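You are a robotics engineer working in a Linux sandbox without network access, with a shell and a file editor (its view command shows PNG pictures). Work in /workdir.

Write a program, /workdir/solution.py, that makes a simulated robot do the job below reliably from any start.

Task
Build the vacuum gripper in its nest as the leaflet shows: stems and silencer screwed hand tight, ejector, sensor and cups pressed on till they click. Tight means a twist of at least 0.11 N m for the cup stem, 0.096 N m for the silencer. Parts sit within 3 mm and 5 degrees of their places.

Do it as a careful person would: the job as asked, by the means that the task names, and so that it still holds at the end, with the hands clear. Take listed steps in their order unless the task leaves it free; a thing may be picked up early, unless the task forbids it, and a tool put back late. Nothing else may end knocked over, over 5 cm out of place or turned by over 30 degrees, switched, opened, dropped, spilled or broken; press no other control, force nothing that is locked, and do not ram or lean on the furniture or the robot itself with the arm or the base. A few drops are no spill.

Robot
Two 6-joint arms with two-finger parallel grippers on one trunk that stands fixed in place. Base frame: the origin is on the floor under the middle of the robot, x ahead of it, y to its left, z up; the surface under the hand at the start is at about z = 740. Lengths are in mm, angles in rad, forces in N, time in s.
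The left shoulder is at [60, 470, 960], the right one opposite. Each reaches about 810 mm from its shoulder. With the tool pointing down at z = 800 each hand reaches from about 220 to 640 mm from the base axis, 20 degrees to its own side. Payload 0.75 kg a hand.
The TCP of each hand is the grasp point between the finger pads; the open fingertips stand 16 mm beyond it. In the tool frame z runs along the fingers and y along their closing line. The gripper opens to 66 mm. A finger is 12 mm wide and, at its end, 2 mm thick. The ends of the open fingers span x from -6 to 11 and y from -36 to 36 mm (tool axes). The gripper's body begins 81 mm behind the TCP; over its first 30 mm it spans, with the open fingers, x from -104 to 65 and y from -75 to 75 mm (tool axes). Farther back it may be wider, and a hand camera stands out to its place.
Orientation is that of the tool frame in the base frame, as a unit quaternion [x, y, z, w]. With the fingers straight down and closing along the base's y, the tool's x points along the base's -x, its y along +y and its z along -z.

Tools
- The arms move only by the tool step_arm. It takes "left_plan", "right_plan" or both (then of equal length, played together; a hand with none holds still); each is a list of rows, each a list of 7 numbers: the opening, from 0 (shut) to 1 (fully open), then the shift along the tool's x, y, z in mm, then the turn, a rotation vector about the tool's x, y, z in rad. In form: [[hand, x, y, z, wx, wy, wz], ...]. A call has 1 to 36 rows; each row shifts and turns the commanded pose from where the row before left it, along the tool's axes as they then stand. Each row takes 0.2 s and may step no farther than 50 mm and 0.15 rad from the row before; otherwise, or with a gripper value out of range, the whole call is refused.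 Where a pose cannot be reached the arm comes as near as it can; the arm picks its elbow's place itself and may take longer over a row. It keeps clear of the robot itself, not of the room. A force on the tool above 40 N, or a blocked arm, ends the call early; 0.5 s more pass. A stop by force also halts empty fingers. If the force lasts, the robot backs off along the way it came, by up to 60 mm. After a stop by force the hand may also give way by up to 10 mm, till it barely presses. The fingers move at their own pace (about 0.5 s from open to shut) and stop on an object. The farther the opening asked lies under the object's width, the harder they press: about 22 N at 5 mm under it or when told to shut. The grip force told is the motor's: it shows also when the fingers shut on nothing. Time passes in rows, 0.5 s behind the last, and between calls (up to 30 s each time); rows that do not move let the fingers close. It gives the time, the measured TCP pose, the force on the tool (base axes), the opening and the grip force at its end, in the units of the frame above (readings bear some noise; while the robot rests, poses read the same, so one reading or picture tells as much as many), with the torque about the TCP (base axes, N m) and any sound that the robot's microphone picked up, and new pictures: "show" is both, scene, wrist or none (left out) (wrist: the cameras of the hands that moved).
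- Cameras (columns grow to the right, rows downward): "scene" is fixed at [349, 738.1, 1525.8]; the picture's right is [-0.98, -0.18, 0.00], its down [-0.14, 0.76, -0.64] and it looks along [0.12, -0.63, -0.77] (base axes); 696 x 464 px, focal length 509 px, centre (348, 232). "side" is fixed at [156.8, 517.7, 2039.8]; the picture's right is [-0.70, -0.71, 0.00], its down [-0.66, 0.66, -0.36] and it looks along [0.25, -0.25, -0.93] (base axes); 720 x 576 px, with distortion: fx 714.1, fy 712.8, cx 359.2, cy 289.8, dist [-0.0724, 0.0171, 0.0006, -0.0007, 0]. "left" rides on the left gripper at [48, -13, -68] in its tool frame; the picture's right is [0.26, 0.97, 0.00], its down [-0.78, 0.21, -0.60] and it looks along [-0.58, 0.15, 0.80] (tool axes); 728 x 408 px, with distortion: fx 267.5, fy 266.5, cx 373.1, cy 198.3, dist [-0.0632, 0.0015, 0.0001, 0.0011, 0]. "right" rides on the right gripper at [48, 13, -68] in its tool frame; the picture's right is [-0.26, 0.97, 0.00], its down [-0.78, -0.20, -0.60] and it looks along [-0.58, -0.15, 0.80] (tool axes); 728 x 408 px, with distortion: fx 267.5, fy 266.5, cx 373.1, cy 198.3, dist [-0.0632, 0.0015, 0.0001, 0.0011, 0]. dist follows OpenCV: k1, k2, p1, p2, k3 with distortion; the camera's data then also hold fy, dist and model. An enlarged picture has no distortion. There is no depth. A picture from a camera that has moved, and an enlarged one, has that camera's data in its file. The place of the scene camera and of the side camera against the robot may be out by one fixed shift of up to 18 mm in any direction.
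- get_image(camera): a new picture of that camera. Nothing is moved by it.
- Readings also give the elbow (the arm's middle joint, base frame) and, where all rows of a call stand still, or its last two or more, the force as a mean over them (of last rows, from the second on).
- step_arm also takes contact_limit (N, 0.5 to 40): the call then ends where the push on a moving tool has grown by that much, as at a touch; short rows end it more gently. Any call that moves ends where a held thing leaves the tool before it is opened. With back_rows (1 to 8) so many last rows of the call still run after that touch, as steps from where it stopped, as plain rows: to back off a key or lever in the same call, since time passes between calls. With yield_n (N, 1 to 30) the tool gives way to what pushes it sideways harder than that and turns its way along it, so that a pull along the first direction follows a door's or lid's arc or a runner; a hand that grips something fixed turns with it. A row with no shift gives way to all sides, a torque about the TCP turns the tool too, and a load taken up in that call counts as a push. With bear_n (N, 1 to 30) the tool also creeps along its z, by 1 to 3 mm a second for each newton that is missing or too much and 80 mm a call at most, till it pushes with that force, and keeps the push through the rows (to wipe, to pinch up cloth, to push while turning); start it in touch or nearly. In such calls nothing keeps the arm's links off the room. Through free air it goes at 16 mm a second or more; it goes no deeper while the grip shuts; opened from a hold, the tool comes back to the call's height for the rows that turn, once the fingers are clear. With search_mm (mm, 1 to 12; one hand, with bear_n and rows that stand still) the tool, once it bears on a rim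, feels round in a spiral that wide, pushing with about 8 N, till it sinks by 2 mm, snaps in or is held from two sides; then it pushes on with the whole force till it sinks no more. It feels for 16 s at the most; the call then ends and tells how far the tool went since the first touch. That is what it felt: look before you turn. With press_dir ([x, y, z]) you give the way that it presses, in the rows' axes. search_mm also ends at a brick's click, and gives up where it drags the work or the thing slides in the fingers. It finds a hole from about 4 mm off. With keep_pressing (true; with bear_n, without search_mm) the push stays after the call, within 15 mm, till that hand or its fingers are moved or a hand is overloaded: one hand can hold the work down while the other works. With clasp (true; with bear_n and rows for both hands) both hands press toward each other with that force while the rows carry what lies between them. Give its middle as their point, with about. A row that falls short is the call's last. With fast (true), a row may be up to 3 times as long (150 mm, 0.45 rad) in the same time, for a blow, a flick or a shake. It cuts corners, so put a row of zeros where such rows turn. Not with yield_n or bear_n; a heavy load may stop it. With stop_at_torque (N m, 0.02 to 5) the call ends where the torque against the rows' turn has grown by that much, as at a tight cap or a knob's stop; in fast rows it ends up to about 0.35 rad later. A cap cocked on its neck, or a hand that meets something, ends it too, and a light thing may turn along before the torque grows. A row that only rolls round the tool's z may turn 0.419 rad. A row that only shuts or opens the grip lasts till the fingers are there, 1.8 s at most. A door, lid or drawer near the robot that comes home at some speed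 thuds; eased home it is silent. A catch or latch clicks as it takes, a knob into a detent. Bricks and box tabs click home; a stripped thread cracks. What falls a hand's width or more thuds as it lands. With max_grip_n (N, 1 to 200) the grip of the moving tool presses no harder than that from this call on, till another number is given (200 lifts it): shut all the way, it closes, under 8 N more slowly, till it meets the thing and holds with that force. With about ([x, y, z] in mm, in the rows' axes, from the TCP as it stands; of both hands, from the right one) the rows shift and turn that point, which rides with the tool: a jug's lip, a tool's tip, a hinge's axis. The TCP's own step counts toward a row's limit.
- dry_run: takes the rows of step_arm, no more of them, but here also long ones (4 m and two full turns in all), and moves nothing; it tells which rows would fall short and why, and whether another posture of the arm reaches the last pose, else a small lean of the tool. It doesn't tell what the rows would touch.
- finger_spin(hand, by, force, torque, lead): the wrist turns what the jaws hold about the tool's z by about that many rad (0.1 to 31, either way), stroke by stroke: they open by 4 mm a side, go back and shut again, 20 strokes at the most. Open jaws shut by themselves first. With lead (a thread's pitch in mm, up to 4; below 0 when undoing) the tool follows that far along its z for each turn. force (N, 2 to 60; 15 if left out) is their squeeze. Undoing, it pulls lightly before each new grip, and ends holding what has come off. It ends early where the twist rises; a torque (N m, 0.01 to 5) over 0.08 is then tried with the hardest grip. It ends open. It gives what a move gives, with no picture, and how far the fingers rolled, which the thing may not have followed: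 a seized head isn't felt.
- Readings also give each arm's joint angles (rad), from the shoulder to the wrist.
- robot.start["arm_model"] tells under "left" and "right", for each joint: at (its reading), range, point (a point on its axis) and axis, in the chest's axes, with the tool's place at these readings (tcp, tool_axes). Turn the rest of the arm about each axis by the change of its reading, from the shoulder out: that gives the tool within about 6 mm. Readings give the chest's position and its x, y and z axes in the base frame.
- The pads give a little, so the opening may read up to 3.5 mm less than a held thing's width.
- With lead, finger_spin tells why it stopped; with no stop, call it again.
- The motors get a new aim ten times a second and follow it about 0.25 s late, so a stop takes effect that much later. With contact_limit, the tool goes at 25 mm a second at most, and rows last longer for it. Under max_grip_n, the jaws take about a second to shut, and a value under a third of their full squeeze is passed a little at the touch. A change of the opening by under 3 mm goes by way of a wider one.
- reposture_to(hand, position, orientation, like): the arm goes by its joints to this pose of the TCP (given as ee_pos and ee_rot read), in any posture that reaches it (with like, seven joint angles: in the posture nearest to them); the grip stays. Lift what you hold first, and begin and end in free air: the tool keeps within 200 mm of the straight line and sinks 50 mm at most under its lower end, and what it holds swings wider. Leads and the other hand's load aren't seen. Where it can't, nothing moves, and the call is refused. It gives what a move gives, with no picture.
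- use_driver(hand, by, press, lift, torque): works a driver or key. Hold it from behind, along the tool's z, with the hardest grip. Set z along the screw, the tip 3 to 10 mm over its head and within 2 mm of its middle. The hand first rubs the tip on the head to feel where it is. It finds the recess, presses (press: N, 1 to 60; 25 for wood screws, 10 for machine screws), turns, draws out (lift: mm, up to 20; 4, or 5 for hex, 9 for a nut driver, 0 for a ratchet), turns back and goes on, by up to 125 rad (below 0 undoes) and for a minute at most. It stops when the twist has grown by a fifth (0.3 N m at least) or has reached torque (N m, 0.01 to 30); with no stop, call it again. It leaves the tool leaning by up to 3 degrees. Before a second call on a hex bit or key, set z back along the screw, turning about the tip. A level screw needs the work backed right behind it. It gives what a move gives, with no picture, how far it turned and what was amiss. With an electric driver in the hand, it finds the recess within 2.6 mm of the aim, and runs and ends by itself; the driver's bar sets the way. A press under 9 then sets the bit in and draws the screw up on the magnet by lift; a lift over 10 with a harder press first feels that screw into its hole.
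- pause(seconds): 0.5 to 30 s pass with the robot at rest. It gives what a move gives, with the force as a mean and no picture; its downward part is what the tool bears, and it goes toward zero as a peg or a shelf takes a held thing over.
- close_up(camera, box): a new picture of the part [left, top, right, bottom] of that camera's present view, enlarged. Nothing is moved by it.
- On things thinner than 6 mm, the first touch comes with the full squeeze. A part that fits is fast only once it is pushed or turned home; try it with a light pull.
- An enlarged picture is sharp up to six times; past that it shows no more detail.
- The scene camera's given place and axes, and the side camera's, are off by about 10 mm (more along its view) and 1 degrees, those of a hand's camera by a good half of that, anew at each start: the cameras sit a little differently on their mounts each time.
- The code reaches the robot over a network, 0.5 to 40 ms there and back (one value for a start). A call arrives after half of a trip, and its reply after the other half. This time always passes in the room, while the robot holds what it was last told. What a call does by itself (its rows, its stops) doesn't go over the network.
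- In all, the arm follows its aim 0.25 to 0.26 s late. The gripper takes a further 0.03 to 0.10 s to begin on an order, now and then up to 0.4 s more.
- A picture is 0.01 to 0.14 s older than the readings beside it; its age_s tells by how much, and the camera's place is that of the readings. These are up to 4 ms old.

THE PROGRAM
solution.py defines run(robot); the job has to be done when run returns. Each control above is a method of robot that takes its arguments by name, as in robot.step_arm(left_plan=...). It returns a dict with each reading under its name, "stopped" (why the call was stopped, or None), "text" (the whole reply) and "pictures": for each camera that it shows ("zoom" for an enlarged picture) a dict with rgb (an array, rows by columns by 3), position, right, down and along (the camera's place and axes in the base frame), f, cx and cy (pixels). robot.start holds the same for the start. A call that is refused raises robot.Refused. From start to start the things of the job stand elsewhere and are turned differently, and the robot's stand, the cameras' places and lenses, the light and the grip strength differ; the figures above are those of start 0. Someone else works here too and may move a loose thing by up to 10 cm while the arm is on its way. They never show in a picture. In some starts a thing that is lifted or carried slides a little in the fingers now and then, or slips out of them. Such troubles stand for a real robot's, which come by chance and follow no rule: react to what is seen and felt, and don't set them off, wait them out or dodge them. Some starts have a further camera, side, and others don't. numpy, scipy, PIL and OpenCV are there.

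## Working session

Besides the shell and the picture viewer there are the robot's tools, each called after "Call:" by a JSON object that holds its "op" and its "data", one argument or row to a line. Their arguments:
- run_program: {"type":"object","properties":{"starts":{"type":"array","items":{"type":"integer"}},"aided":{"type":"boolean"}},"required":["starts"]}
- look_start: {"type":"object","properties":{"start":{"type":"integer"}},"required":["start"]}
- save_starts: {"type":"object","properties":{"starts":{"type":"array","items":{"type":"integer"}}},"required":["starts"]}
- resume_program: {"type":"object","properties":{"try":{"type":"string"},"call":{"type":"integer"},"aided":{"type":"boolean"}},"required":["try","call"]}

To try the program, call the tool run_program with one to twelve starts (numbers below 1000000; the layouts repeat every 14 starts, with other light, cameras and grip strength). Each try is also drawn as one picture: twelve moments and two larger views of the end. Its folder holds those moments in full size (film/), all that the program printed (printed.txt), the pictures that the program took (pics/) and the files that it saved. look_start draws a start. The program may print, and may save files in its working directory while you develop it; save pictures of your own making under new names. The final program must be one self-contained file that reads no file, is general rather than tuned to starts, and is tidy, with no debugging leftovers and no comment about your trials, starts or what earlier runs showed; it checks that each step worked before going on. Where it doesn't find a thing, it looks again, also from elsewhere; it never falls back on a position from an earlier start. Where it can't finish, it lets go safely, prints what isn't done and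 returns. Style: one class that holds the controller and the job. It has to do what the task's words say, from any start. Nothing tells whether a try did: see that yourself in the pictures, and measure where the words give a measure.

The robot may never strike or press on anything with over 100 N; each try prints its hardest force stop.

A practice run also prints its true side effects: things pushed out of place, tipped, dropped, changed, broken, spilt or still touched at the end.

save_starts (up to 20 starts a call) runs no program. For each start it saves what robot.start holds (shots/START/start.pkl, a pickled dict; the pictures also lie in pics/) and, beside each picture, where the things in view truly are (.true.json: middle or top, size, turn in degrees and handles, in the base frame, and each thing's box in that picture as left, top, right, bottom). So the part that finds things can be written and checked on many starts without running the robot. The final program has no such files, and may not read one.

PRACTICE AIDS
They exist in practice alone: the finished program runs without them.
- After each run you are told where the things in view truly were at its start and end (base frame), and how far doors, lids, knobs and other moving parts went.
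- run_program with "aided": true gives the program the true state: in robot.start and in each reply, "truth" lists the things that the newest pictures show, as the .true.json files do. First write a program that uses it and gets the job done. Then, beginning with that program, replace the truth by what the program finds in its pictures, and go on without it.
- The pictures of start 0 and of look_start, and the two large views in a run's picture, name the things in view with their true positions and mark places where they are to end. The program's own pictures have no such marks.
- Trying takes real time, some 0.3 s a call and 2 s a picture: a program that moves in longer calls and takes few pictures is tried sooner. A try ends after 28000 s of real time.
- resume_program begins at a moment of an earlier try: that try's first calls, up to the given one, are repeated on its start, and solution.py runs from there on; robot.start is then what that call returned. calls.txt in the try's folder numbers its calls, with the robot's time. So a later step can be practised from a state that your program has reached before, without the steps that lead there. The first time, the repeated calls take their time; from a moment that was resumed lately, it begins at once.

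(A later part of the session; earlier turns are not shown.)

Call:
{"op": "run_program", "data": {
  "starts": [0,4,5,8,10,1,7,3,12,11],
  "aided": true
}}

```text
start 0: the program ran to its end; ended at 1171 s after 632 calls; force stops 0; side effects: vg stem1 was dropped, not set down; vg stem3 was dropped, not set down; picture: runs/049_start0/film.png
truly, at the start (base frame, mm): silencer middle [539.0, 382.0, 770.0], turned -95.0 degrees; ejector cartridge middle [544.0, 436.0, 764.0], turned -95.0 degrees; vacuum sensor middle [535.0, 329.0, 766.0], turned -95.0 degrees; cup stem middle [414.0, 479.0, 771.0], turned -101.0 degrees; cup stem middle [404.0, 432.0, 771.0], turned -101.0 degrees; cup stem middle [395.0, 385.0, 771.0], turned -101.0 degrees; cup stem middle [385.0, 337.0, 771.0], turned -101.0 degrees; suction cup middle [479.0, -10.0, 773.0], turned -76.0 degrees; suction cup middle [495.0, -74.0, 773.0], turned -76.0 degrees; suction cup middle [510.0, -138.0, 773.0], turned -76.0 degrees; suction cup middle [526.0, -202.0, 773.0], turned -76.0 degrees; cup holder middle [502.0, -106.0, 752.0], turned -76.0 degrees; gripper frame middle [524.0, 150.0, 771.0], turned -90.0 degrees; stem holder middle [399.0, 408.0, 749.0], turned -101.0 degrees; fittings holder middle [539.0, 382.0, 749.0], turned -95.0 degrees
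truly, at the end (base frame, mm): silencer middle [540.0, 383.0, 770.0], turned -95.0 degrees; ejector cartridge middle [397.0, -1.0, 751.0], turned -126.0 degrees; vacuum sensor middle [535.0, 329.0, 766.0], turned -95.0 degrees; cup stem middle [495.0, 222.0, 751.0], turned 106.0 degrees; cup stem middle [599.0, 245.0, 751.0], turned -74.0 degrees; cup stem middle [208.0, 444.0, 751.0], turned 5.0 degrees; cup stem middle [426.0, 368.0, 751.0], turned -176.0 degrees; suction cup middle [479.0, -10.0, 773.0], turned -76.0 degrees; suction cup middle [495.0, -74.0, 773.0], turned -76.0 degrees; suction cup middle [510.0, -138.0, 773.0], turned -76.0 degrees; suction cup middle [526.0, -202.0, 773.0], turned -76.0 degrees; stem holder middle [401.0, 408.0, 749.0], turned -102.0 degrees; fittings holder middle [540.0, 383.0, 749.0], turned -95.0 degrees
Trouble: the stem is not seen where it was
Trouble: the left arm stopped: the stem has left the fingers
calls 632 sim 1171 real 2117

start 4: the program ran to its end; ended at 1263 s after 745 calls; force stops 1, the hardest at 40 N; side effects: none; picture: runs/049_start4/film.png
truly, at the start (base frame, mm): silencer middle [624.0, 415.0, 770.0], turned -90.0 degrees; ejector cartridge middle [624.0, 469.0, 764.0], turned -90.0 degrees; vacuum sensor middle [624.0, 361.0, 766.0], turned -90.0 degrees; cup stem middle [443.0, 463.0, 771.0], turned -59.0 degrees; cup stem middle [468.0, 422.0, 771.0], turned -59.0 degrees; cup stem middle [492.0, 381.0, 771.0], turned -59.0 degrees; cup stem middle [517.0, 340.0, 771.0], turned -59.0 degrees; suction cup middle [373.0, 39.0, 773.0], turned -70.0 degrees; suction cup middle [396.0, -23.0, 773.0], turned -70.0 degrees; suction cup middle [418.0, -86.0, 773.0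], turned -70.0 degrees; suction cup middle [441.0, -148.0, 773.0], turned -70.0 degrees; cup holder middle [407.0, -54.0, 752.0], turned -70.0 degrees; stem holder middle [480.0, 401.0, 749.0], turned -59.0 degrees; gripper frame middle [574.0, 150.0, 771.0], turned -90.0 degrees; fittings holder middle [624.0, 415.0, 749.0], turned -90.0 degrees
truly, at the end (base frame, mm): silencer middle [624.0, 415.0, 770.0], turned -90.0 degrees; ejector cartridge middle [624.0, 469.0, 764.0], turned -90.0 degrees; vacuum sensor middle [624.0, 361.0, 766.0], turned -90.0 degrees; cup stem middle [539.0, 399.0, 751.0], turned -128.0 degrees; cup stem middle [666.0, 123.0, 751.0], turned -38.0 degrees; cup stem middle [591.0, 313.0, 751.0], turned -15.0 degrees; cup stem middle [528.0, 430.0, 751.0], turned -151.0 degrees; suction cup middle [373.0, 39.0, 773.0], turned -70.0 degrees; suction cup middle [410.0, -35.0, 772.0], turned -102.0 degrees; suction cup middle [418.0, -86.0, 773.0], turned -70.0 degrees; suction cup middle [441.0, -148.0, 773.0], turned -70.0 degrees; stem holder middle [483.0, 393.0, 749.0], turned -58.0 degrees; fittings holder middle [624.0, 415.0, 749.0], turned -90.0 degrees
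Trouble: the fingers missed the stem
Trouble: the left arm stopped: stopped in row 4 (left hand): the force on the tool passed its limit at 40 N (the readings are from after the stop); the commanded pose is now the measured one
Trouble: the fingers missed the stem
calls 745 sim 1263 real 2076

start 5: the program ran to its end; ended at 1257 s after 715 calls; force stops 0; side effects: vg stem2 was dropped, not set down; vg stem0 was dropped, not set down; picture: runs/049_start5/film.png
truly, at the start (base frame, mm): silencer middle [563.0, 366.0, 770.0], turned -88.0 degrees; ejector cartridge middle [561.0, 420.0, 764.0], turned -88.0 degrees; vacuum sensor middle [565.0, 312.0, 766.0], turned -88.0 degrees; cup stem middle [380.0, 479.0, 771.0], turned -56.0 degrees; cup stem middle [407.0, 440.0, 771.0], turned -56.0 degrees; cup stem middle [434.0, 400.0, 771.0], turned -56.0 degrees; cup stem middle [461.0, 360.0, 771.0], turned -56.0 degrees; suction cup middle [563.0, 0.0, 773.0], turned -83.0 degrees; suction cup middle [571.0, -66.0, 773.0], turned -83.0 degrees; suction cup middle [580.0, -131.0, 773.0], turned -83.0 degrees; suction cup middle [588.0, -196.0, 773.0], turned -83.0 degrees; stem holder middle [421.0, 420.0, 749.0], turned -56.0 degrees; gripper frame middle [524.0, 150.0, 771.0], turned -90.0 degrees; fittings holder middle [563.0, 366.0, 749.0], turned -88.0 degrees; cup holder middle [576.0, -98.0, 752.0], turned -83.0 degrees
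truly, at the end (base frame, mm): silencer middle [570.0, 359.0, 770.0], turned -87.0 degrees; ejector cartridge middle [566.0, 413.0, 764.0], turned -86.0 degrees; vacuum sensor middle [575.0, 305.0, 766.0], turned -87.0 degrees; cup stem middle [148.0, 3.0, 751.0], turned -155.0 degrees; cup stem middle [699.0, 227.0, 751.0], turned 173.0 degrees; cup stem middle [334.0, 198.0, 751.0], turned -61.0 degrees; cup stem middle [597.0, -13.0, 751.0], turned 8.0 degrees; suction cup middle [563.0, 0.0, 773.0], turned -83.0 degrees; suction cup middle [571.0, -66.0, 773.0], turned -83.0 degrees; suction cup middle [580.0, -131.0, 773.0], turned -83.0 degrees; suction cup middle [588.0, -196.0, 773.0], turned -82.0 degrees; stem holder middle [420.0, 421.0, 749.0], turned -56.0 degrees; fittings holder middle [571.0, 359.0, 749.0], turned -85.0 degrees
Trouble: the fingers missed the stem
calls 715 sim 1258 real 2139

start 8: the program ran to its end; ended at 1268 s after 828 calls; force stops 0; side effects: none; picture: runs/049_start8/film.png
truly, at the start (base frame, mm): silencer middle [596.0, 383.0, 770.0], turned -89.0 degrees; ejector cartridge middle [594.0, 437.0, 764.0], turned -89.0 degrees; vacuum sensor middle [597.0, 329.0, 766.0], turned -89.0 degrees; cup stem middle [496.0, 443.0, 771.0], turned -103.0 degrees; cup stem middle [485.0, 397.0, 771.0], turned -103.0 degrees; cup stem middle [474.0, 350.0, 771.0], turned -103.0 degrees; cup stem middle [463.0, 303.0, 771.0], turned -103.0 degrees; suction cup middle [506.0, -37.0, 773.0], turned -103.0 degrees; suction cup middle [491.0, -101.0, 773.0], turned -103.0 degrees; suction cup middle [476.0, -166.0, 773.0], turned -103.0 degrees; suction cup middle [462.0, -230.0, 773.0], turned -103.0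 degrees; cup holder middle [484.0, -134.0, 752.0], turned -103.0 degrees; stem holder middle [479.0, 373.0, 749.0], turned -103.0 degrees; gripper frame middle [574.0, 150.0, 771.0], turned -90.0 degrees; fittings holder middle [596.0, 383.0, 749.0], turned -89.0 degrees
truly, at the end (base frame, mm): silencer middle [596.0, 383.0, 770.0], turned -88.0 degrees; ejector cartridge middle [595.0, 437.0, 764.0], turned -88.0 degrees; vacuum sensor middle [598.0, 329.0, 766.0], turned -88.0 degrees; cup stem middle [495.0, 444.0, 771.0], turned -104.0 degrees; cup stem middle [543.0, 386.0, 751.0], turned 4.0 degrees; cup stem middle [657.0, 768.0, 751.0], turned 95.0 degrees; cup stem middle [497.0, 263.0, 751.0], turned 166.0 degrees; suction cup middle [372.0, -8.0, 755.0], turned 32.0 degrees; suction cup middle [630.0, -59.0, 754.0], turned -14.0 degrees; suction cup middle [476.0, -167.0, 773.0], turned -103.0 degrees; suction cup middle [461.0, -231.0, 773.0], turned -103.0 degrees; stem holder middle [478.0, 374.0, 749.0], turned -104.0 degrees; fittings holder middle [597.0, 383.0, 749.0], turned -88.0 degrees
Trouble: the fingers missed the cup
calls 828 sim 1268 real 2005

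start 10: the program ran to its end; ended at 1283 s after 808 calls; force stops 0; side effects: vg stem3 was dropped, not set down; picture: runs/049_start10/film.png
truly, at the start (base frame, mm): silencer middle [613.0, 367.0, 770.0], turned -55.0 degrees; ejector cartridge middle [582.0, 411.0, 764.0], turned -55.0 degrees; vacuum sensor middle [644.0, 322.0, 766.0], turned -55.0 degrees; cup stem middle [383.0, 393.0, 771.0], turned -78.0 degrees; cup stem middle [393.0, 346.0, 771.0], turned -78.0 degrees; cup stem middle [403.0, 299.0, 771.0], turned -78.0 degrees; cup stem middle [413.0, 252.0, 771.0], turned -78.0 degrees; suction cup middle [408.0, 97.0, 773.0], turned -89.0 degrees; suction cup middle [409.0, 31.0, 773.0], turned -89.0 degrees; suction cup middle [410.0, -35.0, 773.0], turned -89.0 degrees; suction cup middle [411.0, -101.0, 773.0], turned -89.0 degrees; cup holder middle [409.0, -2.0, 752.0], turned -89.0 degrees; stem holder middle [398.0, 323.0, 749.0], turned -78.0 degrees; gripper frame middle [574.0, 150.0, 771.0], turned -90.0 degrees
truly, at the end (base frame, mm): silencer middle [614.0, 367.0, 770.0], turned -54.0 degrees; ejector cartridge middle [583.0, 411.0, 764.0], turned -55.0 degrees; vacuum sensor middle [644.0, 322.0, 766.0], turned -55.0 degrees; cup stem middle [383.0, 394.0, 771.0], turned -78.0 degrees; cup stem middle [393.0, 347.0, 771.0], turned -78.0 degrees; cup stem middle [283.0, 181.0, 751.0], turned -134.0 degrees; cup stem middle [389.0, 291.0, 779.0], turned -68.0 degrees; suction cup middle [647.0, 116.0, 754.0], turned -149.0 degrees; suction cup middle [577.0, 97.0, 808.0], turned -113.0 degrees; suction cup middle [485.0, 125.0, 754.0], turned 75.0 degrees; suction cup middle [411.0, -101.0,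 773.0], turned -88.0 degrees; stem holder middle [398.0, 323.0, 749.0], turned -78.0 degrees; fittings holder middle [613.0, 367.0, 749.0], turned -55.0 degrees
calls 808 sim 1283 real 2049

start 1: the program ran to its end; ended at 1102 s after 572 calls; force stops 0; side effects: none; picture: runs/049_start1/film.png
truly, at the start (base frame, mm): silencer middle [630.0, 419.0, 770.0], turned -104.0 degrees; ejector cartridge middle [643.0, 472.0, 764.0], turned -104.0 degrees; vacuum sensor middle [617.0, 367.0, 766.0], turned -104.0 degrees; cup stem middle [455.0, 468.0, 771.0], turned -82.0 degrees; cup stem middle [462.0, 421.0, 771.0], turned -82.0 degrees; cup stem middle [468.0, 373.0, 771.0], turned -82.0 degrees; cup stem middle [475.0, 326.0, 771.0], turned -82.0 degrees; suction cup middle [596.0, -34.0, 773.0], turned -107.0 degrees; suction cup middle [576.0, -97.0, 773.0], turned -107.0 degrees; suction cup middle [557.0, -160.0, 773.0], turned -107.0 degrees; suction cup middle [537.0, -223.0, 773.0], turned -107.0 degrees; stem holder middle [465.0, 397.0, 749.0], turned -82.0 degrees; cup holder middle [566.0, -128.0, 752.0], turned -107.0 degrees; gripper frame middle [524.0, 150.0, 771.0], turned -90.0 degrees; fittings holder middle [630.0, 419.0, 749.0], turned -104.0 degrees; leaflet middle [753.0, 99.0, 873.0], turned -87.0 degrees
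truly, at the end (base frame, mm): silencer middle [525.0, 228.0, 803.0], turned 64.0 degrees; ejector cartridge middle [566.0, 374.0, 751.0], turned -5.0 degrees; vacuum sensor middle [593.0, 185.0, 749.0], turned 7.0 degrees; cup stem middle [461.0, 459.0, 769.0], turned -145.0 degrees; cup stem middle [367.0, 505.0, 751.0], turned -57.0 degrees; cup stem middle [468.0, 374.0, 771.0], turned -82.0 degrees; cup stem middle [475.0, 326.0, 771.0], turned -82.0 degrees; suction cup middle [596.0, -34.0, 773.0], turned -107.0 degrees; suction cup middle [576.0, -97.0, 773.0], turned -107.0 degrees; suction cup middle [557.0, -160.0, 773.0], turned -107.0 degrees; suction cup middle [537.0, -223.0, 773.0], turned -107.0 degrees; stem holder middle [464.0, 397.0, 749.0], turned -82.0 degrees; fittings holder middle [630.0, 420.0, 749.0], turned -103.0 degrees
Trouble: no sensor is found within reach
Trouble: no sensor is found within reach
Trouble: the sensor is not seen where it was
calls 572 sim 1102 real 2178

start 7: the program ran to its end; ended at 1342 s after 512 calls; force stops 0; side effects: none; picture: runs/049_start7/film.png
truly, at the start (base frame, mm): silencer middle [556.0, 320.0, 770.0], turned -115.0 degrees; ejector cartridge middle [579.0, 369.0, 764.0], turned -115.0 degrees; vacuum sensor middle [534.0, 271.0, 766.0], turned -115.0 degrees; cup stem middle [358.0, 303.0, 771.0], turned -56.0 degrees; cup stem middle [385.0, 263.0, 771.0], turned -56.0 degrees; cup stem middle [411.0, 223.0, 771.0], turned -56.0 degrees; cup stem middle [438.0, 183.0, 771.0], turned -56.0 degrees; suction cup middle [416.0, -57.0, 773.0], turned -73.0 degrees; suction cup middle [435.0, -120.0, 773.0], turned -73.0 degrees; suction cup middle [454.0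, -183.0, 773.0], turned -73.0 degrees; suction cup middle [472.0, -247.0, 773.0], turned -73.0 degrees; cup holder middle [444.0, -152.0, 752.0], turned -73.0 degrees; stem holder middle [398.0, 243.0, 749.0], turned -56.0 degrees; gripper frame middle [574.0, 100.0, 771.0], turned -90.0 degrees; fittings holder middle [556.0, 320.0, 749.0], turned -115.0 degrees
truly, at the end (base frame, mm): silencer middle [550.0, 208.0, 749.0], turned 71.0 degrees; ejector cartridge middle [579.0, 369.0, 764.0], turned -115.0 degrees; vacuum sensor middle [534.0, 271.0, 766.0], turned -115.0 degrees; cup stem middle [358.0, 303.0, 771.0], turned -56.0 degrees; cup stem middle [385.0, 263.0, 771.0], turned -56.0 degrees; cup stem middle [411.0, 223.0, 771.0], turned -56.0 degrees; cup stem middle [438.0, 183.0, 771.0], turned -56.0 degrees; suction cup middle [416.0, -57.0, 773.0], turned -73.0 degrees; suction cup middle [435.0, -120.0, 773.0], turned -73.0 degrees; suction cup middle [454.0, -183.0, 773.0], turned -73.0 degrees; suction cup middle [472.0, -247.0, 773.0], turned -73.0 degrees; stem holder middle [398.0, 243.0, 749.0], turned -56.0 degrees; fittings holder middle [556.0, 320.0, 749.0], turned -115.0 degrees; cup holder middle [444.0, -152.0, 752.0], turned -73.0 degrees
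Trouble: the hand cannot look there
Trouble: no silencer is found within reach
Trouble: no silencer is found within reach
calls 512 sim 1342 real 2937

start 3: the program ran to its end; ended at 2237 s after 972 calls; force stops 0; side effects: none; picture: runs/049_start3/film.png
truly, at the start (base frame, mm): silencer middle [550.0, 431.0, 770.0], turned -74.0 degrees; ejector cartridge middle [535.0, 483.0, 764.0], turned -74.0 degrees; vacuum sensor middle [565.0, 379.0, 766.0], turned -74.0 degrees; cup stem middle [381.0, 489.0, 771.0], turned -64.0 degrees; cup stem middle [402.0, 446.0, 771.0], turned -64.0 degrees; cup stem middle [424.0, 403.0, 771.0], turned -64.0 degrees; cup stem middle [445.0, 360.0, 771.0], turned -64.0 degrees; suction cup middle [608.0, -63.0, 773.0], turned -105.0 degrees; suction cup middle [591.0, -127.0, 773.0], turned -105.0 degrees; suction cup middle [574.0, -190.0, 773.0], turned -105.0 degrees; suction cup middle [557.0, -254.0, 773.0], turned -105.0 degrees; stem holder middle [413.0, 425.0, 749.0], turned -64.0 degrees; fittings holder middle [550.0, 431.0, 749.0], turned -74.0 degrees; gripper frame middle [524.0, 150.0, 771.0], turned -90.0 degrees
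truly, at the end (base frame, mm): silencer middle [576.0, 467.0, 749.0], turned 26.0 degrees; ejector cartridge middle [483.0, 470.0, 751.0], turned -58.0 degrees; vacuum sensor middle [651.0, 128.0, 749.0], turned -9.0 degrees; cup stem middle [382.0, 489.0, 771.0], turned -64.0 degrees; cup stem middle [403.0, 446.0, 771.0], turned -64.0 degrees; cup stem middle [457.0, 376.0, 779.0], turned -43.0 degrees; cup stem middle [459.0, 231.0, 751.0], turned 92.0 degrees; suction cup middle [441.0, -240.0, 755.0], turned 90.0 degrees; suction cup middle [369.0, 17.0, 755.0], turned -5.0 degrees; suction cup middle [376.0, 86.0, 755.0], turned 99.0 degrees; suction cup middle [557.0, -254.0, 773.0], turned -105.0 degrees; stem holder middle [414.0, 424.0, 749.0], turned -64.0 degrees; fittings holder middle [549.0, 431.0, 749.0], turned -74.0 degrees
Trouble: no sensor is found within reach
Trouble: the hand cannot look there
Trouble: no sensor is found within reach
calls 972 sim 2237 real 3757

start 12: the program ran to its end; ended at 1395 s after 850 calls; force stops 0; side effects: none; picture: runs/049_start12/film.png
truly, at the start (base frame, mm): silencer middle [529.0, 343.0, 770.0], turned -90.0 degrees; ejector cartridge middle [530.0, 397.0, 764.0], turned -90.0 degrees; vacuum sensor middle [529.0, 289.0, 766.0], turned -90.0 degrees; cup stem middle [376.0, 478.0, 771.0], turned -104.0 degrees; cup stem middle [365.0, 432.0, 771.0], turned -104.0 degrees; cup stem middle [353.0, 385.0, 771.0], turned -104.0 degrees; cup stem middle [342.0, 338.0, 771.0], turned -104.0 degrees; suction cup middle [529.0, -31.0, 773.0], turned -82.0 degrees; suction cup middle [539.0, -96.0, 773.0], turned -82.0 degrees; suction cup middle [548.0, -162.0, 773.0],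 turned -82.0 degrees; suction cup middle [558.0, -227.0, 773.0], turned -82.0 degrees; cup holder middle [543.0, -129.0, 752.0], turned -82.0 degrees; stem holder middle [359.0, 408.0, 749.0], turned -104.0 degrees; gripper frame middle [524.0, 150.0, 771.0], turned -90.0 degrees; fittings holder middle [529.0, 343.0, 749.0], turned -90.0 degrees; leaflet middle [753.0, 83.0, 873.0], turned -82.0 degrees
truly, at the end (base frame, mm): silencer middle [568.0, 330.0, 749.0], turned 31.0 degrees; ejector cartridge middle [508.0, 216.0, 805.0], turned 57.0 degrees; vacuum sensor middle [630.0, 306.0, 749.0], turned 21.0 degrees; cup stem middle [376.0, 478.0, 771.0], turned -105.0 degrees; cup stem middle [364.0, 433.0, 771.0], turned -107.0 degrees; cup stem middle [204.0, 317.0, 751.0], turned 44.0 degrees; cup stem middle [362.0, 379.0, 779.0], turned 125.0 degrees; suction cup middle [498.0, 30.0, 755.0], turned -11.0 degrees; suction cup middle [378.0, 32.0, 754.0], turned 29.0 degrees; suction cup middle [548.0, -162.0, 773.0], turned -81.0 degrees; suction cup middle [558.0, -227.0, 773.0], turned -81.0 degrees; stem holder middle [358.0, 409.0, 749.0], turned -105.0 degrees; fittings holder middle [528.0, 343.0, 749.0], turned -90.0 degrees
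Trouble: the sensor is not seen where it was
Trouble: the fingers missed the sensor
Trouble: the cup is not seen where it was
calls 850 sim 1395 real 2186

start 11: the program ran to its end; ended at 1250 s after 467 calls; force stops 0; side effects: none; picture: runs/049_start11/film.png
truly, at the start (base frame, mm): silencer middle [617.0, 443.0, 770.0], turned -109.0 degrees; ejector cartridge middle [635.0, 494.0, 764.0], turned -109.0 degrees; vacuum sensor middle [600.0, 392.0, 766.0], turned -109.0 degrees; cup stem middle [457.0, 489.0, 771.0], turned -78.0 degrees; cup stem middle [467.0, 442.0, 771.0], turned -78.0 degrees; cup stem middle [477.0, 395.0, 771.0], turned -78.0 degrees; cup stem middle [487.0, 348.0, 771.0], turned -78.0 degrees; suction cup middle [363.0, 5.0, 773.0], turned -72.0 degrees; suction cup middle [384.0, -58.0, 773.0], turned -72.0 degrees; suction cup middle [405.0, -120.0, 773.0], turned -72.0 degrees; suction cup middle [426.0, -183.0, 773.0], turned -72.0 degrees; cup holder middle [394.0, -89.0, 752.0], turned -72.0 degrees; gripper frame middle [524.0, 200.0, 771.0], turned -90.0 degrees; stem holder middle [472.0, 419.0, 749.0], turned -78.0 degrees
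truly, at the end (base frame, mm): silencer middle [579.0, 245.0, 766.0], turned 72.0 degrees; ejector cartridge middle [613.0, 460.0, 769.0], turned -45.0 degrees; vacuum sensor middle [538.0, 448.0, 749.0], turned 6.0 degrees; cup stem middle [458.0, 489.0, 771.0], turned -73.0 degrees; cup stem middle [466.0, 357.0, 778.0], turned 100.0 degrees; cup stem middle [477.0, 394.0, 771.0], turned -84.0 degrees; cup stem middle [487.0, 348.0, 770.0], turned -78.0 degrees; suction cup middle [363.0, 5.0, 773.0], turned -72.0 degrees; suction cup middle [384.0, -58.0, 773.0], turned -72.0 degrees; suction cup middle [405.0, -120.0, 773.0], turned -72.0 degrees; suction cup middle [426.0, -183.0, 773.0], turned -72.0 degrees; stem holder middle [472.0, 418.0, 749.0], turned -78.0 degrees; fittings holder middle [618.0, 443.0, 749.0], turned -111.0 degrees; gripper frame middle [524.0, 200.0, 771.0], turned -90.0 degrees
Trouble: the fingers missed the silencer
Trouble: the fingers missed the silencer
Trouble: the fingers missed the silencer
calls 467 sim 1250 real 2630
```

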